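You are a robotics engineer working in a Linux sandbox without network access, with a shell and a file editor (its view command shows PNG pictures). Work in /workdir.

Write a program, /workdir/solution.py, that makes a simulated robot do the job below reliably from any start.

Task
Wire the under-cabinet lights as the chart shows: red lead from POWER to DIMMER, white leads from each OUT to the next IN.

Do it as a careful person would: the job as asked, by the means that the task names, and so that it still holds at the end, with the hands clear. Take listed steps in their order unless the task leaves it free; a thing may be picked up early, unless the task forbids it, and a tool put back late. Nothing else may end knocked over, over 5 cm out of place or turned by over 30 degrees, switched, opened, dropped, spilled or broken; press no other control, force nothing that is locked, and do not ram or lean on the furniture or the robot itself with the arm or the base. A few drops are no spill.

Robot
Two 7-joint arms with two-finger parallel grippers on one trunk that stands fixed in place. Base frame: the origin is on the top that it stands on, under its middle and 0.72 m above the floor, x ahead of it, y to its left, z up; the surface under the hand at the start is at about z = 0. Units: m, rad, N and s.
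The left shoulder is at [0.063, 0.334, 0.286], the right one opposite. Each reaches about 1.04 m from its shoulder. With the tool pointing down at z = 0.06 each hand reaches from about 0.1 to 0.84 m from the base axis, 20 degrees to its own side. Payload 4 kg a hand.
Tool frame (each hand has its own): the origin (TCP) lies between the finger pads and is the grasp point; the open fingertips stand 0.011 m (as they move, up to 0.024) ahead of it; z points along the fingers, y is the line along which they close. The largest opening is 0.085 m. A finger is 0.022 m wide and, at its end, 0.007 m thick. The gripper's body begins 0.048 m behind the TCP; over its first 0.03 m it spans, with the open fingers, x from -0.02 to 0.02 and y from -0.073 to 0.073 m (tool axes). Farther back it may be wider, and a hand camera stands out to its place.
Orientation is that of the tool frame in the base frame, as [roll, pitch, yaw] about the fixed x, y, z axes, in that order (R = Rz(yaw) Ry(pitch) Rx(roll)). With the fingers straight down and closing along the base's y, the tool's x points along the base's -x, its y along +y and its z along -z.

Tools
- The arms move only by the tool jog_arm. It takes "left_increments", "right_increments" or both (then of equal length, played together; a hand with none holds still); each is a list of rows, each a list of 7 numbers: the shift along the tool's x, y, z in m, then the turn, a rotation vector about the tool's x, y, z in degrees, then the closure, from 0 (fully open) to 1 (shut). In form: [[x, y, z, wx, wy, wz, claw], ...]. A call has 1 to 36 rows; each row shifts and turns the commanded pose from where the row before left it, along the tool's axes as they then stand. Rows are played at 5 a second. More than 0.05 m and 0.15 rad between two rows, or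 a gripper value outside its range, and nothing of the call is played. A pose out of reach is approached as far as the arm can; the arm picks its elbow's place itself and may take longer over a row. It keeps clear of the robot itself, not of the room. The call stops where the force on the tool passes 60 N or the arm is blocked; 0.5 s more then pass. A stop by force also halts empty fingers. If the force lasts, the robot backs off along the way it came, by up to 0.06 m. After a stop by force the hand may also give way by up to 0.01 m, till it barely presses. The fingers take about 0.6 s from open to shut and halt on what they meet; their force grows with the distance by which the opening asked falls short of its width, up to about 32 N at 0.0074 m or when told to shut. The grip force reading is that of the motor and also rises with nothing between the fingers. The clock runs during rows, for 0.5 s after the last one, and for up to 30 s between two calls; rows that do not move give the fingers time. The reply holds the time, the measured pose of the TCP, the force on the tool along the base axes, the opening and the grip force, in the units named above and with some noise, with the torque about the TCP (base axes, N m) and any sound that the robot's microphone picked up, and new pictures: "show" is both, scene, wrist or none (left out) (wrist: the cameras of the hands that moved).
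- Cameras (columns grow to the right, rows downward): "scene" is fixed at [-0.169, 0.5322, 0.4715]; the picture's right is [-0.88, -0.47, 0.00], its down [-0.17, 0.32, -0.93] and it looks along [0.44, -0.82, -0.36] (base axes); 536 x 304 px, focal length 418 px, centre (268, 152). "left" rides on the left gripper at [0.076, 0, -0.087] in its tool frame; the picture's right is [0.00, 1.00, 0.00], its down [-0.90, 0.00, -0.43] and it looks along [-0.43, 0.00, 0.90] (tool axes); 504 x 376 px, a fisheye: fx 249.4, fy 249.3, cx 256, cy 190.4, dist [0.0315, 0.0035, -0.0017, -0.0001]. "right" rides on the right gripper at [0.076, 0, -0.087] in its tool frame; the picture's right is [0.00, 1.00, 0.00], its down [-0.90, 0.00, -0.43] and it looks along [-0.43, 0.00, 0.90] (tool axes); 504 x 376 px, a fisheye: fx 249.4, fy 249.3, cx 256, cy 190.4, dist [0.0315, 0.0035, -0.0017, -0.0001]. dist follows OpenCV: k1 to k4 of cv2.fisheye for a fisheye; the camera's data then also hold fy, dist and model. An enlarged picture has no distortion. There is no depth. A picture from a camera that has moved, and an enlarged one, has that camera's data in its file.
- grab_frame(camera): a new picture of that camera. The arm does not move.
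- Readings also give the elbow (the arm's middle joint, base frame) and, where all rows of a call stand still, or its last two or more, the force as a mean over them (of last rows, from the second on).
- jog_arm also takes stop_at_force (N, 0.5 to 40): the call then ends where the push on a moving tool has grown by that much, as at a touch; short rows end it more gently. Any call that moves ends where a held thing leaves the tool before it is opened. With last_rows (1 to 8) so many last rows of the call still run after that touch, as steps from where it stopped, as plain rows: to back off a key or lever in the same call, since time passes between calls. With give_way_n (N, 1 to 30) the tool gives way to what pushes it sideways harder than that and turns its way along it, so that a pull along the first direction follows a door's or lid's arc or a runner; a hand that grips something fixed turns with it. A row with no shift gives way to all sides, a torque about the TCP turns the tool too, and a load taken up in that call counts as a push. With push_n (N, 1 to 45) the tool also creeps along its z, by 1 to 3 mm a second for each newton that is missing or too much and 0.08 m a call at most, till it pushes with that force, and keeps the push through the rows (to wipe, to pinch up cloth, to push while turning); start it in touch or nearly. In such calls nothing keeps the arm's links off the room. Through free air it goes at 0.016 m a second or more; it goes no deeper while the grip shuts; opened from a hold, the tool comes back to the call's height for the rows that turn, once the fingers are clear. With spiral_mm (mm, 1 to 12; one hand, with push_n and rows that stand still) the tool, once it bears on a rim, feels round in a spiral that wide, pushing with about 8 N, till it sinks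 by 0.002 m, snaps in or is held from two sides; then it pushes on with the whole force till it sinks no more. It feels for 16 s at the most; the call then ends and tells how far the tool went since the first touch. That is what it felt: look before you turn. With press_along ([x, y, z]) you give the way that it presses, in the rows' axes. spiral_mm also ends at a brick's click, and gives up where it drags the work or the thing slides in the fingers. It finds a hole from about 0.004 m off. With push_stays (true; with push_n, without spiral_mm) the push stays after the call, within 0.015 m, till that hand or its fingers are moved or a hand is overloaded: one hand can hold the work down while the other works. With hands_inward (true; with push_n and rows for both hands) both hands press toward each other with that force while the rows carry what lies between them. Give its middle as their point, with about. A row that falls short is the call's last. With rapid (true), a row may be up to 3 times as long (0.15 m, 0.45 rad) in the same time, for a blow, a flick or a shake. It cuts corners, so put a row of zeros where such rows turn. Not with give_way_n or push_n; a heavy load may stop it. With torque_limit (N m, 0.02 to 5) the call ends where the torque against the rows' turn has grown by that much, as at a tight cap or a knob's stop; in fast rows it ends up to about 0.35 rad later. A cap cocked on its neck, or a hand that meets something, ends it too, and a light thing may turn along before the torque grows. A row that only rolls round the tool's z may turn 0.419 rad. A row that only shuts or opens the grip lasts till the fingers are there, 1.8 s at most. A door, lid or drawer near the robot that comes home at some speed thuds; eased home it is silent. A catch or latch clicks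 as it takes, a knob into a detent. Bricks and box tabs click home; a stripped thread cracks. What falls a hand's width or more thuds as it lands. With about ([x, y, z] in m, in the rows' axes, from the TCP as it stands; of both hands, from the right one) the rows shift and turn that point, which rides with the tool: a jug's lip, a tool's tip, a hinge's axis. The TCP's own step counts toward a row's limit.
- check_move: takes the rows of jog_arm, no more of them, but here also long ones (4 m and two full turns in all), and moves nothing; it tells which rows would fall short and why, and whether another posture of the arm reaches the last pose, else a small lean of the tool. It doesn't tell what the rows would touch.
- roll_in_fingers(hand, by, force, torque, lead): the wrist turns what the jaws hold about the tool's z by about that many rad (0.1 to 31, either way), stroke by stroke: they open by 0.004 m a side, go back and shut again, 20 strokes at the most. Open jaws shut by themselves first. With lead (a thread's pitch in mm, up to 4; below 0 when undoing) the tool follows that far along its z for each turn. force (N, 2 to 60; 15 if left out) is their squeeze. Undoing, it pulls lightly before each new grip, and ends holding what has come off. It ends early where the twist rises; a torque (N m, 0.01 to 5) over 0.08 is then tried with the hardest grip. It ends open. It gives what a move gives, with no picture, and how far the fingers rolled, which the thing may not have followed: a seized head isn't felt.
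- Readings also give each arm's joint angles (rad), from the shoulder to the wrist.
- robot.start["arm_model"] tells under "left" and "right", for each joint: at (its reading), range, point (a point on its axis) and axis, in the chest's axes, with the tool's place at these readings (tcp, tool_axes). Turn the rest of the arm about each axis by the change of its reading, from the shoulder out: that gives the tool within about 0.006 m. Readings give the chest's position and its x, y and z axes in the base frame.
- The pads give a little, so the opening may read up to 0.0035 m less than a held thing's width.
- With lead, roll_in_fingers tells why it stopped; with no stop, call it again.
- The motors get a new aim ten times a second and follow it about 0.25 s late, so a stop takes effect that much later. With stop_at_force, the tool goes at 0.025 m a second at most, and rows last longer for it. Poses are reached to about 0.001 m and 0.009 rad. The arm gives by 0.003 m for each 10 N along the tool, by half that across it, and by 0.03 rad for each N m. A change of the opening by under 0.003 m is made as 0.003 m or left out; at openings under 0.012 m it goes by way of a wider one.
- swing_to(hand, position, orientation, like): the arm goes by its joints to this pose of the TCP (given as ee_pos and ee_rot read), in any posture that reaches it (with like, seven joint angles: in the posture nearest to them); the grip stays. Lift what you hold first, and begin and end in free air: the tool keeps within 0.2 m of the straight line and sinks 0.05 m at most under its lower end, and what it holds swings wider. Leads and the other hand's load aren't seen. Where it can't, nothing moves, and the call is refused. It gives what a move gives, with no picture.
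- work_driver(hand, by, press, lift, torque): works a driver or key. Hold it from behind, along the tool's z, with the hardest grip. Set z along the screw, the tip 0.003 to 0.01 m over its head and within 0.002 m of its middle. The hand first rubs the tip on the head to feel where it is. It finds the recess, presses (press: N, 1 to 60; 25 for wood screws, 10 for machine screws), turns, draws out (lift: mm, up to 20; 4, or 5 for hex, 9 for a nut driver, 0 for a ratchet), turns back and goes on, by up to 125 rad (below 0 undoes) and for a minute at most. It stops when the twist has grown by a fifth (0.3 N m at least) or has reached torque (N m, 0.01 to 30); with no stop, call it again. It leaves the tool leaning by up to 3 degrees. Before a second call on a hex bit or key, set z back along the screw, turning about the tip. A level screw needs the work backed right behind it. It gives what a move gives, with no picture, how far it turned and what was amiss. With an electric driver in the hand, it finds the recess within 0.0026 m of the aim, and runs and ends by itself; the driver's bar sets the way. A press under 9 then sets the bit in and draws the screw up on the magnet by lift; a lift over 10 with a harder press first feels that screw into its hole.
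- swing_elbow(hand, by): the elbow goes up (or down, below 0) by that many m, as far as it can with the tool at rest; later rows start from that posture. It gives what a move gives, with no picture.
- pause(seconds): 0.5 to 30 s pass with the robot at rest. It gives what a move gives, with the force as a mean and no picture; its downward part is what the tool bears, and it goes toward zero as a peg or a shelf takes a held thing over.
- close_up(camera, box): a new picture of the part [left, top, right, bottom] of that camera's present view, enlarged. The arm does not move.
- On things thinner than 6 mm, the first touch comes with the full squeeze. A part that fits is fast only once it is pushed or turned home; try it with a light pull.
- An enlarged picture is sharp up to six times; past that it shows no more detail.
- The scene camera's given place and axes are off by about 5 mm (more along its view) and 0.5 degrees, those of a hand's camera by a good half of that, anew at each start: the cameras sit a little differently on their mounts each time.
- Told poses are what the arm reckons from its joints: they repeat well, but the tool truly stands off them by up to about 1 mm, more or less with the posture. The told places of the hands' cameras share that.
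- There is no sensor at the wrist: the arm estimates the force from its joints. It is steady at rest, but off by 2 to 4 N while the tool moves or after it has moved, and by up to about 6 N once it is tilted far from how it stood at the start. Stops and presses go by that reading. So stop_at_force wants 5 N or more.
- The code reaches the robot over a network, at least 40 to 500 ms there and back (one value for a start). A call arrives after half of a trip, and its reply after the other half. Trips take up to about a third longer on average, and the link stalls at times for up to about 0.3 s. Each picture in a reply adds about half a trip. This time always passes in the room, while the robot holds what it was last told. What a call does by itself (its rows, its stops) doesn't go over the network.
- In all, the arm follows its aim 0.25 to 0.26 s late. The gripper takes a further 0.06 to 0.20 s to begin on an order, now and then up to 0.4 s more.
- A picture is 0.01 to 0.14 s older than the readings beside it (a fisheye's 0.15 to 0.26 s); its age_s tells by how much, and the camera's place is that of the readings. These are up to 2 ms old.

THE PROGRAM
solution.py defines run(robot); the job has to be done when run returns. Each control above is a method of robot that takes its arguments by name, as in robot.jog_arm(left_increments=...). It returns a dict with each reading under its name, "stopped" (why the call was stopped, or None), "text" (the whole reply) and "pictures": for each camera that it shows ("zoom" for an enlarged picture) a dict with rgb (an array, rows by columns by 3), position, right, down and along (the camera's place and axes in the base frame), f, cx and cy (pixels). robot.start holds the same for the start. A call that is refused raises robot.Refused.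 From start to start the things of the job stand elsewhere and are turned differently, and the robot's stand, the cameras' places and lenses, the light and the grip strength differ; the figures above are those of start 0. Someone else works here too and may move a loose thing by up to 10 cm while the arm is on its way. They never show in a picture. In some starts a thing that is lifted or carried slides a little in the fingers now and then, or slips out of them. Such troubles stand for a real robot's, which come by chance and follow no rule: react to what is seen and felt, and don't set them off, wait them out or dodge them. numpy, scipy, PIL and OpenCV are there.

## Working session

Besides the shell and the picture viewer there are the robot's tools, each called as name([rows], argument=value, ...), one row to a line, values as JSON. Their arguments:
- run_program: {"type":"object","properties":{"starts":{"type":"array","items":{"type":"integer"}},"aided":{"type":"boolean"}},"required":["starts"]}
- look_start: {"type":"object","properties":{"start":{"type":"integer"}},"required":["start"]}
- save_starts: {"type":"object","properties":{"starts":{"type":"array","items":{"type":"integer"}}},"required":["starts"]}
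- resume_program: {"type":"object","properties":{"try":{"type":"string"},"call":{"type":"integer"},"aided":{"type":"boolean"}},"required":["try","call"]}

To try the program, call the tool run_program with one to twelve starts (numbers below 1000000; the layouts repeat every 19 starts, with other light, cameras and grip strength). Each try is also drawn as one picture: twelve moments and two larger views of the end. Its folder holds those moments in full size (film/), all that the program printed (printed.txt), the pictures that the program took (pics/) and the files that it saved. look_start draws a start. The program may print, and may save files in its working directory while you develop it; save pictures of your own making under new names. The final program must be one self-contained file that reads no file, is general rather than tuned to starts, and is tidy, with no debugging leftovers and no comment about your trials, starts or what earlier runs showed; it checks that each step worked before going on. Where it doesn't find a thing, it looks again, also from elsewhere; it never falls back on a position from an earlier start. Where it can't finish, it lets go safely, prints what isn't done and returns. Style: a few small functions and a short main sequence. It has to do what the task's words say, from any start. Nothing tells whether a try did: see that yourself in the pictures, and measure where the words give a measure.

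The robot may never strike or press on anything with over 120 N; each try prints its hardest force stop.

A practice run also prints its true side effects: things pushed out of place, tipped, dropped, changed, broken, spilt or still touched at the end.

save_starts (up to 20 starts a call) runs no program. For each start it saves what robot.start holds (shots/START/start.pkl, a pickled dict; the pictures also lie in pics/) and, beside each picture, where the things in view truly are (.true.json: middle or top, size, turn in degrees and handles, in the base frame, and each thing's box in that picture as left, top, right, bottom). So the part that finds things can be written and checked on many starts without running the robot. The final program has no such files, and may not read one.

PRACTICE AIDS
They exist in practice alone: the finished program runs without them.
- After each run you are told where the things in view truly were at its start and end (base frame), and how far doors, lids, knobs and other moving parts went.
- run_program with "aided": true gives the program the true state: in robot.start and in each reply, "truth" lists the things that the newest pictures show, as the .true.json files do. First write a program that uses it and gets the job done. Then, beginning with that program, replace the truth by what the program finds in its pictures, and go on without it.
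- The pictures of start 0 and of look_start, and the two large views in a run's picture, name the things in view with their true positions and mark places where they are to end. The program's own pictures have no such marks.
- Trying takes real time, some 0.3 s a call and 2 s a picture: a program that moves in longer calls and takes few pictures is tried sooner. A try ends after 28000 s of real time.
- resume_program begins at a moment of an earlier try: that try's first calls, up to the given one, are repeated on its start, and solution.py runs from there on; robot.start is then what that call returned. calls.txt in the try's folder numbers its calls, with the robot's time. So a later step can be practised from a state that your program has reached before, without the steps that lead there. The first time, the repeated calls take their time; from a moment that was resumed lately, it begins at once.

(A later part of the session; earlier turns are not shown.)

```bash
cd /workdir && wc -l src/*.py && cat src/a_head.py src/b_model.py src/c_view.py
```

```text
   71 src/a_head.py
   25 src/b_model.py
  223 src/c_view.py
  146 src/d_body.py
  226 src/e_plan.py
  202 src/f_robot.py
  273 src/g_job.py
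 1166 total
"""Wire the under-cabinet lights: red lead POWER -> DIMMER, white leads from each OUT to the next IN.

Poses are 4 x 4 matrices in the base frame.
Rail frame: origin on the table under the middle of the dimmer's front, x toward light 3, y into the sockets.
Plug frame: origin in the middle of its body, x toward the pin, z up when it lies flat.
Chart frame: origin in the middle of its front foot, x along the foot, y toward its back.
"""
import itertools
from dataclasses import dataclass

import cv2
import numpy as np
from scipy import ndimage
from scipy.optimize import least_squares
from scipy.spatial.transform import Rotation

HANDS = ("left", "right")

# ---------------------------------------------------------------- geometry


def pose(position=(0, 0, 0), turn=(0, 0, 0)):
    """A pose from a position and a rotation vector."""
    out = np.eye(4)
    out[:3, :3] = Rotation.from_rotvec(turn).as_matrix()
    out[:3, 3] = position
    return out


def flat_pose(x, y, z, yaw):
    return pose((x, y, z), (0, 0, yaw))


def unpose(t):
    """The position and rotation vector of a pose, as six numbers."""
    return np.r_[t[:3, 3], Rotation.from_matrix(t[:3, :3]).as_rotvec()]


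def inverse(t):
    return np.linalg.inv(t)


def apply(t, points):
    return np.asarray(points, float) @ t[:3, :3].T + t[:3, 3]


def heading(t):
    return np.arctan2(t[1, 0], t[0, 0])


def wrap(angle):
    return (angle + np.pi) % (2 * np.pi) - np.pi


def length(v):
    return np.sqrt(np.einsum("...i,...i", v, v))


def unit(v):
    return v / np.maximum(length(v), 1e-12)[..., None]


def corners(low, high):
    return np.array(list(itertools.product(*zip(low, high))), float)


def rounded(low, high, radius):
    """A convex part: a box with rounded edges, as inner corners and a radius."""
    return corners(np.add(low, radius), np.subtract(high, radius)), radius


# ---------------------------------------------------------------- the things of the job

PITCH = 0.135
MODULES = [((k * PITCH - 0.044, 0, 0.012), (k * PITCH + 0.044, 0.08, 0.038)) for k in range(4)]
MODULE_PARTS = [rounded(low, high, 0.002) for low, high in MODULES]
RAIL_BOXES = MODULES + [((-0.198, 0, 0.012), (-0.086, 0.062, 0.042)), ((-0.223, 0, 0), (0.493, 0.086, 0.012)),
                        ((0.1, 0.018, 0.03), (0.44, 0.078, 0.044))]
BENCH = ((-0.51, -0.335), (0.79, 0.545))  # in the frame of the rail that is screwed to it; the wall is at its back
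CHART_WIDTH, CHART_LEAN, CHART_DEPTH, CHART_HEIGHT = 0.42, 0.143, 0.193, 0.265

SOCKET_HEIGHT = 0.026
SOCKETS = {"POWER OUT": -0.113, "DIMMER IN": -0.027, "DIMMER OUT": 0.027, "1 IN": 0.108, "1 OUT": 0.162,
           "2 IN": 0.243, "2 OUT": 0.297, "3 IN": 0.378}
WIRING = [("red", "POWER OUT", "DIMMER IN"), ("white", "DIMMER OUT", "1 IN"), ("white", "1 OUT", "2 IN"),
          ("white", "2 OUT", "3 IN")]

PLUG_HALF, PLUG_FRONT, PIN, PLUG_TAIL, CABLE = 0.0065, 0.0125, 0.009, -0.0245, 0.225
PLUG_PARTS = [rounded((-PLUG_FRONT, -PLUG_HALF, -PLUG_HALF), (PLUG_FRONT, PLUG_HALF, PLUG_HALF), 0.0012)]


def seat(rail, socket, roll=0.0):
    """The pose of a plug that is home in a socket, rolled about its pin."""
    return rail @ flat_pose(SOCKETS[socket], -PLUG_FRONT, SOCKET_HEIGHT, np.pi / 2) @ pose(turn=(roll, 0, 0))


# ---------------------------------------------------------------- pictures


class View:
    """A picture, its camera's pose and lens, and the pose and opening of the hand that took it."""

    def __init__(self, picture, tool, width, correction, table=None):
        self.rgb = picture["rgb"].astype(np.float32)
        told = np.eye(4)
        told[:3] = np.column_stack([picture[key] for key in ("right", "down", "along", "position")])
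        self.tool, self.width = tool, width
        self.shift = tool @ correction @ inverse(tool)
        self.camera = self.shift @ told
        self.eye = self.camera[:3, 3]
        self.focal = np.array([picture["f"], picture.get("fy", picture["f"])])
        self.centre = np.array([picture["cx"], picture["cy"]])
        self.fisheye = picture["dist"] if picture.get("model") == "fisheye" else None
        self.table = table_colour(self) if table is None else table
        red, green, blue = np.moveaxis(np.log(self.rgb + 8) - self.table, 2, 0)
        self.tint = {"white": np.clip(np.minimum(blue, 1.5 * green + 0.3) / 0.9, 0, 1),
                     "red": np.clip((red - green) / 0.7, 0, 1) * (red > -0.6)}
        self.edges = {"white": self.rgb[..., 2].copy(), "red": 100 * np.maximum(red - green, 0) * np.minimum(np.exp(red + 0.7), 1)}

    def project(self, points):
        local = (points - self.eye) @ self.camera[:3, :3]
        if self.fisheye is None:
            return local[..., :2] / np.maximum(local[..., 2:], 1e-4) * self.focal + self.centre
        angle = np.arctan2(length(local[..., :2]), local[..., 2])
        bent = angle * (1 + angle ** 2 * np.polyval(self.fisheye[::-1], angle ** 2))
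        return unit(local[..., :2]) * bent[..., None] * self.focal + self.centre

    def sample(self, image, points):
        """The image's values at a 2-D array of points in space."""
        return cv2.remap(image, self.project(points).astype(np.float32), None, cv2.INTER_LINEAR,
                         borderMode=cv2.BORDER_REPLICATE)

    def shows(self, points):
        """Which points lie within the picture and are not behind the camera's own gripper."""
        pixel = self.project(points)
        seen = np.all((pixel > 2) & (pixel < np.subtract(self.rgb.shape[1::-1], 3)), axis=-1)
        if self.fisheye is not None:
            seen &= length(pixel - self.centre) < 262
        eye, local = apply(inverse(self.tool), self.eye), apply(inverse(self.tool), points)
        for x in (-0.012, 0.0, 0.012, 0.021):
            share = (eye[0] - x) / np.maximum(eye[0] - local[..., 0], 1e-6)
            y, z = (eye[k] + share * (local[..., k] - eye[k]) for k in (1, 2))
            out = np.abs(y) - self.width / 2
            tip = finger_tip(self.width)
            finger = (x < 0.02) & (z < tip + 0.002) & (out > -0.001) & (out < 0.016)
            linkage = (z < tip - 0.034) & (out > -0.003 + 0.9 * (z - tip + 0.04)) & (np.abs(y) < 0.08)
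            seen &= ~((share < 1) & (finger | linkage))
        return seen


def finger_tip(width):
    """How far the fingertips stand ahead of the tool's origin at this opening."""
    return 0.024 - 0.013 * (width / 0.085) ** 2


class Grid:
    """Evenly spaced points on a level plane; rows run along the frame's y, columns along its x."""

    def __init__(self, frame, low, high, step, z):
        self.frame, self.low, self.step, self.z = frame, np.array(low), step, z
        columns, rows = np.meshgrid(*(np.arange(int((b - a) / step)) for a, b in zip(low, high)))
        self.points = self.place(np.dstack([columns, rows]))

    def place(self, cells):
        flat = self.low + np.asarray(cells) * self.step
        return apply(self.frame, np.concatenate([flat, np.full_like(flat[..., :1], self.z)], axis=-1))


def table_colour(view):
    """The logarithm of the commonest warm colour under the camera."""
    around = Grid(flat_pose(*view.eye[:2], 0, 0), (-1, -1), (1, 1), 0.03, 0).points
    around = view.eye * (1, 1, 0) + (around - view.eye * (1, 1, 0)) * min(0.4, 1.5 * view.eye[2])
    seen = view.shows(around)
    logs = np.log((view.sample(view.rgb, around)[seen] if seen.sum() > 50 else view.rgb[::8, ::8].reshape(-1, 3)) + 8)
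    near = length(logs[:, None] - logs[None, ::5]) < 0.15
    warm = logs[:, 0] - logs[:, 2] >= np.percentile(logs[:, 0] - logs[:, 2], 60)
    return np.median(logs[near[:, np.argmax(near[warm].sum(0))]], axis=0).astype(np.float32)


def overhead(views, colour, grid):
    """From -1 to 1, whether the views show that colour at the grid's points; 0 where none shows the point."""
    seen = np.array([view.shows(grid.points) for view in views])
    layers = np.array([2 * view.sample(view.tint[colour], grid.points) - 1 for view in views])
    return ((seen * layers).sum(0) / np.maximum(seen.sum(0), 1)).astype(np.float32)


def match_pattern(image, grid, pattern, reach, yaws, count=1):
    """The best (score, level pose) pairs at which pattern(x, y), with weights from -1 to 1, matches an image."""
    cells = int(reach / grid.step)
    x, y = np.meshgrid(*[np.arange(-cells, cells + 1) * grid.step] * 2)
    best, best_yaw = np.full(image.shape, -1.0), np.zeros(image.shape)
    for yaw in yaws:
        weights = pattern(x * np.cos(yaw) + y * np.sin(yaw), y * np.cos(yaw) - x * np.sin(yaw)).astype(np.float32)
        score = cv2.filter2D(image, -1, weights / np.abs(weights).sum(), borderType=cv2.BORDER_CONSTANT)
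        best_yaw[score > best] = yaw
        best = np.maximum(best, score)
    rows, columns = np.nonzero(best == ndimage.maximum_filter(best, int(0.6 * cells) * 2 + 1))
    peaks = sorted(zip(best[rows, columns], rows, columns), reverse=True)[:count]
    return [(score, flat_pose(*grid.place((column, row))[:2], 0, best_yaw[row, column] + heading(grid.frame)))
            for score, row, column in peaks]


def outline(parts, eye, spacing):
    """Points on the silhouette of convex parts as seen from eye, and the outward normals there."""
    points, normals = [], []
    for vertices, radius in parts:
        along = unit(vertices.mean(0) - eye)
        across = np.linalg.svd(along[None])[2][1:]
        flat = (vertices - eye) @ across.T / ((vertices - eye) @ along)[:, None]
        hull = vertices[cv2.convexHull((flat * 1e3).astype(np.float32), returnPoints=False)[:, 0]]
        for a, b in zip(hull, np.roll(hull, -1, axis=0)):
            count = int(length(b - a) / spacing + 0.5)
            normal = unit(np.cross(a - eye, b - a))
            normal *= np.sign(normal @ (a - vertices.mean(0)))
            points += [a + (b - a) * (k + 0.5) / count + radius * normal for k in range(count)]
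            normals += [normal] * count
    return np.reshape(points, (-1, 3)), np.reshape(normals, (-1, 3))


def edge_offsets(view, image, points, normals, reach):
    """How far along each normal the image falls most steeply, and by which share it falls there."""
    pixel = length(points - view.eye) / view.focal[0]
    step = np.maximum(0.5 * pixel, reach / 25)
    offsets = np.arange(-30, 31) * step[:, None]
    profile = view.sample(image, points[:, None] + offsets[..., None] * normals[:, None])
    fall = -ndimage.gaussian_filter1d(profile, 1.5, axis=1, order=1)
    share = fall / (ndimage.gaussian_filter1d(profile, 2.5, axis=1) + 20)
    peak = np.argmax(share * (np.abs(offsets) <= np.maximum(reach, 2 * pixel)[:, None]), axis=1)
    window = np.maximum(fall, 0) ** 2 * (np.abs(np.arange(61) - peak[:, None] + 0.5) < 4) + 1e-9
    return (window * offsets).sum(1) / window.sum(1), 4 * share[np.arange(len(peak)), peak], pixel


def fit_outline(view, image, parts, guess, leeway, reaches, spacing):
    """Move a thing's pose until its silhouette lies on the image's edges.

    leeway holds the standard deviations of the guess along and about the thing's own axes.
    Returns the pose, its information matrix and the share of the visible silhouette that was matched.
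    """
    found, prior = guess, np.diag(1 / np.square(leeway))
    information, matched = np.zeros((6, 6)), 0.0
    for reach in reaches:
        points, normals = outline(parts, apply(inverse(found), view.eye), spacing)
        seen = view.shows(apply(found, points))
        if seen.sum() < 8:
            return guess, np.zeros((6, 6)), 0.0
        points, normals = points[seen], normals[seen]
        offset, contrast, pixel = edge_offsets(view, image, apply(found, points), normals @ found[:3, :3].T, reach)
        rows, noise = np.hstack([normals, np.cross(points, normals)]), 0.5 * pixel + 1e-4
        moved, change = unpose(inverse(guess) @ found), np.zeros(6)
        for tolerance in reach * np.array([1, 0.5, 0.3, 0.2, 0.15]):
            miss = (offset - rows @ change) / np.maximum(tolerance, noise)
            weight = (contrast > 0.12) / (1 + miss ** 2) ** 2 / noise ** 2 / 4
            information = rows.T * weight @ rows
            change = np.linalg.solve(information + prior, rows.T * weight @ offset - prior @ moved)
        found = found @ pose(change[:3], change[3:])
        matched = np.mean((contrast > 0.12) & (np.abs(offset - rows @ change) < 2 * noise))
    return found, information, matched


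def rail_pattern(x, y):
    """Four white tops with darker gaps and borders."""
    x = x + 1.5 * PITCH
    index = np.clip(np.round(x / PITCH), 0, 3)
    beside, behind = np.abs(x - index * PITCH), np.abs(y)
    top = (beside < 0.04) & (behind < 0.037)
    gap = (beside > 0.052) & (beside < 0.12) & (behind < 0.037)
    border = (beside < 0.07) & (behind > 0.047) & (behind < 0.057)
    return top * 1.0 - gap * 1.0 - border * 0.5


def bare_share(views, grid):
    """The share of a grid's points at which the views show the table's warm colour."""
    logs = np.vstack([np.log(v.sample(v.rgb, grid.points)[v.shows(grid.points)] + 8) - v.table for v in views])
    return np.mean(logs[:, 0] - logs[:, 2] > -0.3) if len(logs) > 100 else 0.4


def find_rail(views):
    """The rail's rough pose, or None; the black power supply marks its first end."""
    grid = Grid(np.eye(4), (-0.3, -0.9), (1.2, 0.9), 0.006, 0.038)
    (score, middle), = match_pattern(overhead(views, "white", grid), grid, rail_pattern, 0.33,
                                     np.radians(np.arange(0, 180, 2)))
    choices = [middle @ flat_pose(0, 0, 0, yaw) @ pose((-1.5 * PITCH, -0.04, 0)) for yaw in (0, np.pi)]
    bare = [bare_share(views, Grid(rail, (-0.19, 0.012), (-0.08, 0.072), 0.004, 0.012)) for rail in choices]
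    return choices[int(np.argmin(bare))] if score > 0.55 and min(bare) < min(0.15, max(bare) - 0.12) else None


def chart_pattern(x, y):
    """The chart's front foot: white behind it, table before it and past its ends."""
    along = np.abs(x) - CHART_WIDTH / 2
    sheet = (along < 0) & (y > 0.002) & (y < 0.014)
    before = (along < 0.04) & (y < -0.002) & (y > -0.014)
    past = (along > 0.006) & (along < 0.04) & (y >= -0.002) & (y < 0.01)
    return sheet * 1.0 - before - past


def find_chart(views, rail):
    """The score and pose of the best place for the chart on the bench behind the rail."""
    grid = Grid(rail, (-0.45, 0.1), (0.75, 0.5), 0.003, 0)
    return match_pattern(overhead(views, "white", grid), grid, chart_pattern, 0.255,
                         np.radians(np.arange(-30, 31)))[0]


def plug_pattern(x, y):
    """A plug's body and tail, with bare table beside them and past the pin."""
    y = np.abs(y)
    body = (np.abs(x) < 0.011) & (y < 0.0055)
    tail = (x < -0.013) & (x > -0.03) & (y < 0.002)
    beside = (np.abs(x) < 0.012) & (y > 0.0105) & (y < 0.0135)
    shoulders = (np.abs(x) > 0.018) & (np.abs(x) < 0.025) & (y > 0.006) & (y < 0.01)
    ahead = (x > 0.026) & (x < 0.033) & (y < 0.006)
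    return body + 1.5 * tail - 1.0 * beside - shoulders - ahead


def spot_plugs(view, colour, room, middle, reach):
    """(score, rough pose) of what looks like a plug lying on the bench near a point."""
    grid = Grid(flat_pose(*middle[:2], 0, heading(room.rail)), -np.array(reach), reach, 0.001, PLUG_HALF)
    found = match_pattern(overhead([view], colour, grid), grid, plug_pattern, 0.035,
                          np.radians(np.arange(0, 360, 7.5)), 12)
    return [(score, plug @ pose((0, 0, PLUG_HALF))) for score, plug in found if score > 0.45]
```

```bash
cd /workdir && cat src/d_body.py src/e_plan.py
```

```text
# ---------------------------------------------------------------- the arms and the room that they need

SHOULDER = {"left": np.array([0.06, 0.33, 0.286]), "right": np.array([0.06, -0.33, 0.286])}
SENSE = {"left": np.array([-1, 1, 1, 1, 1, 1, 1]), "right": np.array([1, 1, -1, 1, -1, 1, -1])}
UPPER_ARM, FOREARM, HAND = 0.421, 0.314, 0.3095
LOWEST = np.array([-2.9, -1.0, -2.9, 0.35, -2.9, -1.98, -2.9])
HIGHEST = np.array([2.9, 1.9, 2.9, 2.505, 2.9, 1.98, 2.9])
EFFORT = np.array([1, 1, 0.7, 1, 0.5, 0.6, 0.3])
PARKED = np.array([0, 0, 0, 0.5, 0, -0.4, 0])
SWIVELS = np.array([0, 0.2, -0.2, 0.45, -0.45, 0.75, -0.75])
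ABOUT_FACE = np.diag([-1.0, -1, 1])


def euler(axes, angles):
    return Rotation.from_euler(axes, angles).as_matrix()


def forward(hand, postures):
    """Elbow, wrist and tool pose for each row of joint angles."""
    angles = np.atleast_2d(postures) * SENSE[hand]
    upper = euler("ZYZ", angles[:, :3])
    lower = upper @ euler("Y", angles[:, 3:4])
    elbow = SHOULDER[hand] + UPPER_ARM * upper[:, :, 2]
    wrist = elbow + FOREARM * lower[:, :, 2]
    tool = np.tile(np.eye(4), (len(angles), 1, 1))
    tool[:, :3, :3] = lower @ euler("ZYZ", angles[:, 4:]) @ ABOUT_FACE
    tool[:, :3, 3] = wrist + HAND * tool[:, :3, 2]
    return elbow, wrist, tool


def ball_joint(turn, flipped):
    """The z-y-z angles of rotations, with the middle angle below zero where flipped."""
    sign = np.where(flipped, -1, 1)
    return np.stack([np.arctan2(sign * turn[..., 1, 2], sign * turn[..., 0, 2]),
                     sign * np.arccos(np.clip(turn[..., 2, 2], -1, 1)),
                     np.arctan2(sign * turn[..., 2, 1], -sign * turn[..., 2, 0])], axis=-1)


def backward(hand, tools):
    """Joint angles for tool poses, with one more axis: each swivel of the elbow, with either flip of the wrist."""
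    tools = np.asarray(tools)[..., None, :, :]
    reach = tools[..., :3, 3] - HAND * tools[..., :3, 2] - SHOULDER[hand]
    span, along = length(reach)[..., None], unit(reach)
    side = unit(np.cross((0, 0, 1), along))
    axis = np.cos(SWIVELS)[:, None] * side + np.sin(SWIVELS)[:, None] * np.cross(along, side)
    rise = np.arccos(np.clip((UPPER_ARM ** 2 + span ** 2 - FOREARM ** 2) / (2 * UPPER_ARM * span), -1, 1))
    first = np.cos(rise) * along + np.sin(rise) * np.cross(along, axis)
    second = unit(reach - UPPER_ARM * first)
    upper, lower = (np.stack([np.cross(axis, link), axis, link], axis=-1) for link in (first, second))
    shoulder = ball_joint(upper, upper[..., 2, 0] > 0)
    bend = np.arccos(np.clip((first * second).sum(-1, keepdims=True), -1, 1))
    turn = lower.swapaxes(-1, -2) @ tools[..., :3, :3] @ ABOUT_FACE
    flips = [np.concatenate([shoulder, bend, ball_joint(turn, flip)], axis=-1) for flip in (False, True)]
    return np.concatenate(flips, axis=-2) * SENSE[hand]


def hand_balls(width):
    """Balls (x, y, z, radius) in the tool frame that cover the hand, with more to spare away from the tips."""
    tip, pad = finger_tip(width), width / 2
    half = [(x, pad + 0.0035, tip - z, 0.0035) for x in (-0.0078, 0.0078) for z in (0.0032, 0.009, 0.015)]
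    half += [(x, pad + 0.0065, tip - z, 0.0065) for x in (-0.005, 0.005) for z in (0.022, 0.03, 0.038)]
    half += [(x, pad + y, tip - z, 0.012) for x in (-0.008, 0.008) for y, z in ((0.011, 0.052), (0.027, 0.066))]
    half += [(0, 0.046 + 0.1 * width, -0.067, 0.022), (0, 0.018, -0.066, 0.026), (0.064, 0.024, -0.152, 0.032)]
    middle = [(0, 0, -0.105, 0.048), (0, 0, -0.15, 0.052), (0, 0, -0.2, 0.054), (0, 0, -0.25, 0.056),
              (-0.04, 0, -0.098, 0.028), (-0.04, 0, -0.12, 0.028), (0.085, 0, -0.098, 0.03), (0.055, 0, -0.112, 0.022)]
    return np.vstack([half, np.multiply(half, (1, -1, 1, 1)), middle])


def guarded_points(width):
    """The points of the hand that the robot's own guard keeps away from the arms' columns."""
    tip, pad = finger_tip(width), width / 2
    half = [(x, *rest) for x in (-0.008, 0.008)
            for rest in ((pad + 0.0046, tip - 0.004), (pad + 0.026, tip - 0.05), (0.056 + 0.12 * width, -0.066))]
    half += [(-0.048, 0.013, -0.086), (-0.048, 0.013, -0.1)]
    return np.vstack([half, np.multiply(half, (1, -1, 1))])


def box_distance(points, low, high):
    outside = np.abs(points - np.add(low, high) / 2) - np.subtract(high, low) / 2
    return length(np.maximum(outside, 0))


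def rod_distance(points, a, b, radius):
    offset, span = points - a, np.subtract(b, a)
    share = np.clip(np.einsum("...i,...i", offset, span) / length(span) ** 2, 0, 1)
    return length(offset - share[..., None] * span) - radius


class Room:
    """What a hand and its arm have to keep clear of."""

    def __init__(self, rail, postures):
        self.rail, self.postures = rail, postures
        self.chart = None
        self.plugged = set()
        self.working = None

    def fixture_distance(self, points):
        """To the rail with its modules, the chart and the wall."""
        local = apply(inverse(self.rail), points)
        gap = BENCH[1][1] - local[..., 1]
        low = local[..., 2] < 0.16
        if low.any():
            gap[low] = np.min([gap[low]] + [box_distance(local[low], *box) for box in RAIL_BOXES], axis=0)
        if self.chart is None:
            return np.minimum(gap, box_distance(local, (-0.3, 0.17, 0), (0.6, BENCH[1][1], CHART_HEIGHT)))
        x, y, z = np.moveaxis(apply(inverse(self.chart), points), -1, 0)
        front = (CHART_LEAN * z - CHART_HEIGHT * y) / np.hypot(CHART_LEAN, CHART_HEIGHT)
        return np.minimum(gap, np.max([front, np.abs(x) - CHART_WIDTH / 2, y - CHART_DEPTH, z - CHART_HEIGHT], axis=0))

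    def robot_distance(self, points, hand):
        """To the trunk, both arms' columns, and the other arm."""
        other = HANDS[hand == "left"]
        elbow, wrist, tool = (part[0] for part in forward(other, self.postures[other]))
        rods = [((-0.01, 0, 0), (-0.01, 0, 0.05), 0.05), ((-0.01, 0, 0.1), (-0.18, 0, 0.85), 0.028),
                ((-0.17, 0, 0.86), (-0.09, 0, 0.84), 0.075),
                (SHOULDER[other], elbow, 0.075), (elbow, wrist, 0.07), (wrist, tool[:3, 3], 0.11)]
        for top in SHOULDER.values():
            rods += [(top * (1, 1, 0), top, 0.046), (top, top + (0, 0, 0.01), 0.068)]
        return np.min([rod_distance(points, *rod) for rod in rods]
                      + [box_distance(points, (-0.12, -0.032, 0.07), (0.062, 0.032, 0.105))], axis=0)

    def distance(self, points, hand):
        return np.minimum(self.fixture_distance(points), self.robot_distance(points, hand))

    def clearance(self, hand, postures, width, floor):
        """The least free space round arm and hand in each posture, all but the fingers kept above the height floor."""
        shape, postures = np.shape(postures)[:-1], np.reshape(postures, (-1, 7))
        result = np.full(len(postures), -1.0)
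        within = np.all((postures > LOWEST) & (postures < HIGHEST), axis=1)
        if within.any():
            elbow, wrist, tool = forward(hand, postures[within])
            balls = hand_balls(width)
            points, guarded = (local @ tool[:, :3, :3].swapaxes(1, 2) + tool[:, None, :3, 3]
                               for local in (balls[:, :3], guarded_points(width)))
            guard = rod_distance(np.abs(guarded - (0.0643, 0, 0)), (0, 0.3326, 0.052), (0, 0.3326, 0.3), 0.0625)
            own = rod_distance(points, SHOULDER[hand], elbow[:, None], 0.055)
            steps = np.linspace(0, 1, 6)[:, None]
            links = np.concatenate([elbow[:, None] + 0.5 * steps * (SHOULDER[hand] - elbow)[:, None],
                                    wrist[:, None] + steps * (elbow - wrist)[:, None]], axis=1)
            around = np.minimum(self.distance(points, hand), own) - balls[:, 3]
            above = np.where(balls[:, 3] > 0.007, points[..., 2] - balls[:, 3] - floor, 1)
            result[within] = np.hstack([around, above, guard, self.distance(links, hand) - 0.068]).min(1)
        return result.reshape(shape)


# ---------------------------------------------------------------- planning

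GRIPS = [(side, np.radians(lean)) for side in (1, -1) for lean in (0, 8, 16, 24, 31, 38, -15)]
ROLLS = np.radians([0, 12, -12, 24, -24, 33, -33, 42, -42])
LAYS = np.radians(np.arange(-80, 81, 16))
HOLD, AJAR, OPEN = 0.013, 0.022, 0.032
CARRY_HEIGHT, LAY_LENGTH, STANDOFF = 0.35, 0.21, 0.0045


def grip_pose(side, lean):
    """The tool in the plug's frame: camera on the pin's side (1) or the lead's (-1), hand leaning over the pin.

    The fingertips end just above the table, and far enough back to leave the socket's module untouched.
    """
    setback = max(0.002, 0.011 / np.cos(lean) + 0.012 * np.tan(lean) + 0.003 - PLUG_FRONT)
    height = 0.0012 - PLUG_HALF + 0.011 * abs(np.sin(lean))
    tips = pose((height * np.tan(lean) - setback, 0, height), (0, lean, 0))
    return tips @ np.diag([side, -side, -1.0, 1]) @ pose((0, 0, -finger_tip(HOLD)))


GRIP_POSES = np.array([grip_pose(*grip) for grip in GRIPS])
GRIP_COSTS = np.array([1.5 * lean ** 2 + 0.2 * (side < 0) for side, lean in GRIPS])


def shifted(t, by):
    """A pose moved along the base's axes."""
    return pose(by) @ t


def strain(postures):
    """How awkward postures are: twisted, stretched, or near the end of a joint's range."""
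    excess = np.maximum(np.abs(postures) - (2.5, 1.4, 2.0, 2.45, 2.0, 1.8, 2.4), 0)
    return (excess @ (2, 1, 1, 4, 1, 2, 2) + 2 * np.maximum(0.8 - postures[..., 3], 0)
            + 0.1 * np.abs(postures[..., [2, 4]]).sum(-1))


def rate_ways(room, hand, ways, width, floor):
    """For ways (..., step, 4, 4) of the tool: the postures (..., branch, step, 7) and each branch's cost."""
    postures = backward(hand, ways).swapaxes(-2, -3)
    gap = room.clearance(hand, postures, width, floor).min(-1)
    smooth = np.abs(np.diff(postures, axis=-2)).max((-1, -2), initial=0) < 1.0
    cost = strain(postures).max(-1) + 0.6 * np.abs(np.tile(SWIVELS, 2)) + 60 * np.maximum(0.008 - gap, 0)
    return postures, np.where((gap > 0) & smooth, cost, np.inf)


def pick_way(plug, grip):
    """The tool before the plug, round it, and lifted with it."""
    tool = plug @ grip
    return np.array([tool @ pose((0, 0, -0.07)), tool @ pose((0, 0, -0.03)), tool, shifted(tool, (0, 0, 0.06))])


def socket_way(home):
    """The plug over the module, above its place, just before the socket, and home."""
    before = home @ pose((-PIN - STANDOFF, 0, 0))
    return np.array([shifted(home @ pose((0.012, 0, 0)), (0, 0, 0.06)), shifted(before, (0, 0, 0.028)), before, home])


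def rate_picks(room, hand, plug):
    """Postures and costs by grip and branch for taking a plug."""
    postures, cost = rate_ways(room, hand, np.array([pick_way(plug, grip) for grip in GRIP_POSES]), OPEN, 0.012)
    return postures, cost + GRIP_COSTS[:, None] + 0.4 * (hand != room.working)


def rate_puts(room, hand, socket):
    """Postures and costs by grip, roll and branch for putting a plug into a socket."""
    plugs = np.array([socket_way(seat(room.rail, socket, roll)) for roll in ROLLS])
    postures, cost = rate_ways(room, hand, plugs @ GRIP_POSES[:, None, None], HOLD, 0.033)
    return postures, cost + 1.5 * ROLLS[:, None] ** 2


def lead_turn(room, first, second, plug):
    """The turn of a lead's loose plug that takes it to its socket without a twist in the lead."""
    return np.pi * np.sign(SOCKETS[second] - SOCKETS[first]) - wrap(heading(plug) - heading(room.rail) + np.pi / 2)


def plug_turn(hand, starts, ends, grip):
    """How far a held plug turns about the vertical when the joints go straight from starts to ends."""
    postures = starts[:, None] + np.linspace(0, 1, 12)[:, None] * (ends - starts)[:, None]
    plugs = forward(hand, postures.reshape(-1, 7))[2] @ inverse(grip)
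    return wrap(np.diff(np.arctan2(plugs[:, 1, 0], plugs[:, 0, 0]).reshape(-1, 12))).sum(1)


@dataclass
class Plan:
    """How one plug gets into one socket."""
    cost: float
    hand: str
    plug: np.ndarray
    grip: np.ndarray
    pick: np.ndarray
    socket: str
    roll: float
    put: np.ndarray
    lay: np.ndarray = ()


def second_plans(room, puts, plug, first, second):
    """Plans, best first, for the loose plug of a lead whose other plug is in the socket first."""
    plans, wanted = [], lead_turn(room, first, second, plug)
    for hand in HANDS:
        picks, pick_cost = rate_picks(room, hand, plug)
        postures, put_cost = puts[hand, second]
        for g, grip in enumerate(GRIP_POSES):
            cost = pick_cost[g][:, None, None] + put_cost[g]
            a, r, b = np.nonzero(cost < min(cost.min() + 1.5, 1e3))
            if len(a):
                starts, ends = picks[g, a, -1], postures[g, r, b, 0]
                twisted = np.abs(plug_turn(hand, starts, ends, grip) - wanted) > np.pi
                total = cost[a, r, b] + 2.0 * twisted + 0.3 * length((ends - starts) * EFFORT)
                plans += [Plan(total[k], hand, plug, grip, picks[g, a[k], 0], second, ROLLS[r[k]], ends[k])
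                          for k in np.argsort(total)[:2]]
    return sorted(plans, key=lambda plan: plan.cost)


def laid_plug(room, socket, angle):
    """Where the trailing plug comes to lie when its lead is laid out from a socket at this angle to straight out."""
    return room.rail @ flat_pose(SOCKETS[socket], -0.03, PLUG_HALF, angle - np.pi / 2) @ pose((LAY_LENGTH, 0, 0))


def rate_lays(room, puts, first, second):
    """For each angle of laying, the cost of fetching the trailing plug from there."""
    costs = np.full(len(LAYS), np.inf)
    for k, angle in enumerate(LAYS):
        plug = laid_plug(room, first, angle)
        line = apply(plug, np.linspace((-LAY_LENGTH + 0.02, 0, 0.01), (0.03, 0, 0.01), 12))
        gaps = room.robot_distance(line, "left")
        if gaps.min() > 0.003 and gaps[-2] > 0.04:
            plans = second_plans(room, puts, plug, first, second)
            costs[k] = plans[0].cost + 20 * max(0.1 - gaps[-2], 0) + 0.3 * angle ** 2 if plans else np.inf
    return costs


def crowding(room, first, plugged):
    """For each angle of laying, the cost of the trailing plug landing near the loop of a finished lead."""
    places = apply(inverse(room.rail), [laid_plug(room, first, angle)[:3, 3] for angle in LAYS])
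    loops = [((SOCKETS[a] - 0.01, -0.14, 0), (SOCKETS[b] + 0.01, 0, 0.05)) for _, a, b in WIRING if a in plugged]
    return sum(40 * np.clip(0.06 - box_distance(places, *loop), 0, 0.08) for loop in loops)


def lay_way(room, socket, angle, roll):
    """The held plug on its way down, so that the trailing plug lands at its place and tips away from the socket."""
    hover = socket_way(seat(room.rail, socket, roll))[0]
    out = (laid_plug(room, socket, angle)[:3, 3] + 0.04 * room.rail[:3, 1] - hover[:3, 3]) * (1, 1, 0)
    steps = ((1, CARRY_HEIGHT), (0.95, 0.26), (0.5, 0.185), (0, hover[2, 3]))
    return np.array([shifted(hover, share * out + (0, 0, z - hover[2, 3])) for share, z in steps])


def first_plans(room, puts, lays, plugs, sockets):
    """Plans, best first, for taking one of the (cost, plug) pairs of loose leads to one of two sockets."""
    plans = []
    for hand in HANDS:
        rated = [rate_picks(room, hand, plug) for _, plug in plugs]
        picks = np.array([postures for postures, _ in rated])
        pick_cost = np.array([cost + extra for (_, cost), (extra, _) in zip(rated, plugs)])
        for socket in sockets:
            put_cost, lay_cost = puts[hand, socket][1], lays[socket] + crowding(room, socket, room.plugged)
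            rough = pick_cost.min((0, 2))[:, None] + put_cost.min(2)
            for g, r in zip(*np.unravel_index(np.argsort(rough, axis=None)[:16], rough.shape)):
                if np.isfinite(rough[g, r] + lay_cost.min()):
                    ways = np.array([lay_way(room, socket, angle, ROLLS[r]) for angle in LAYS]) @ GRIP_POSES[g]
                    postures, way_cost = rate_ways(room, hand, ways, HOLD, 0.04)
                    cost = 0.3 * way_cost + lay_cost[:, None] + put_cost[g, r]
                    d, b = np.unravel_index(cost.argmin(), cost.shape)
                    p, a = np.unravel_index(pick_cost[:, g].argmin(), pick_cost[:, g].shape)
                    plans.append(Plan(cost[d, b] + pick_cost[p, g, a], hand, plugs[p][1], GRIP_POSES[g], picks[p, g, a, 0],
                                      socket, ROLLS[r], postures[d, b, -1], postures[d, b, :-1]))
    return sorted((plan for plan in plans if np.isfinite(plan.cost)), key=lambda plan: plan.cost)


def wiring_order(room, puts, lays):
    """The red lead first, then the white ones in the order that leaves the most room for laying each."""
    def cost(order):
        return sum(min(min(1e3, min(puts[hand, socket][1].min() for hand in HANDS)
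                           + (lays[socket] + crowding(room, socket, {done[1] for done in order[:k]})).min())
                       for socket in lead[1:]) for k, lead in enumerate(order))
    return min(([WIRING[0], *whites] for whites in itertools.permutations(WIRING[1:])), key=cost)


def advance(allowed, start, goal):
    """The last allowed posture on the straight line from start to goal."""
    line = np.linspace(start, goal, int(np.abs(goal - start).max() / 0.04) + 2)
    blocked = np.flatnonzero(~allowed(line[1:]))
    return line[blocked[0]] if len(blocked) else goal


def grow(allowed, tree, target):
    """Extend the nearest of a tree's paths toward a target; returns the new path."""
    path = tree[np.argmin(length((np.array([path[-1] for path in tree]) - target) * EFFORT))]
    end = advance(allowed, path[-1], target)
    if np.abs(end - path[-1]).max() > 0.02:
        tree.append(path + [end])
    return path + [end]


def shorten(allowed, path, rng):
    """The path with its detours and needless stops cut out."""
    for _ in range(60 if len(path) > 2 else 0):
        i, j = np.sort(rng.integers(len(path) - 1, size=2))
        a, b = (path[k] + rng.random() * (path[k + 1] - path[k]) for k in (i, j))
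        if i < j and advance(allowed, a, b) is b:
            path = path[:i + 1] + [a, b] + path[j + 1:]
    stops, here = [], 0
    while here < len(path) - 1:
        here = next(k for k in range(len(path) - 1, here, -1)
                    if k == here + 1 or advance(allowed, path[here], path[k]) is path[k])
        stops.append(path[here])
    return stops


def route(allowed, start, goal, rng):
    """Stops that lead from start to goal through allowed postures, by two random trees that meet; or None."""
    if advance(allowed, start, goal) is goal:
        return [goal]
    trees = [[start]], [[goal]]
    for k in range(500):
        own, other = trees[k % 2], trees[1 - k % 2]
        base = own[rng.integers(len(own))][-1]
        targets = base + rng.uniform(0, 0.6) * (other[0][0] - base)
        targets = targets + rng.normal(size=(24, 7)) * rng.uniform(0.1, 0.6) * (1, 1, 0.5, 1, 0.5, 1, 2)
        out = grow(allowed, own, targets[np.argmax(allowed(targets))])
        back = grow(allowed, other, out[-1])
        if back[-1] is out[-1]:
            return shorten(allowed, (out + back[-2::-1])[::1 - 2 * (k % 2)], rng)
    return None
```

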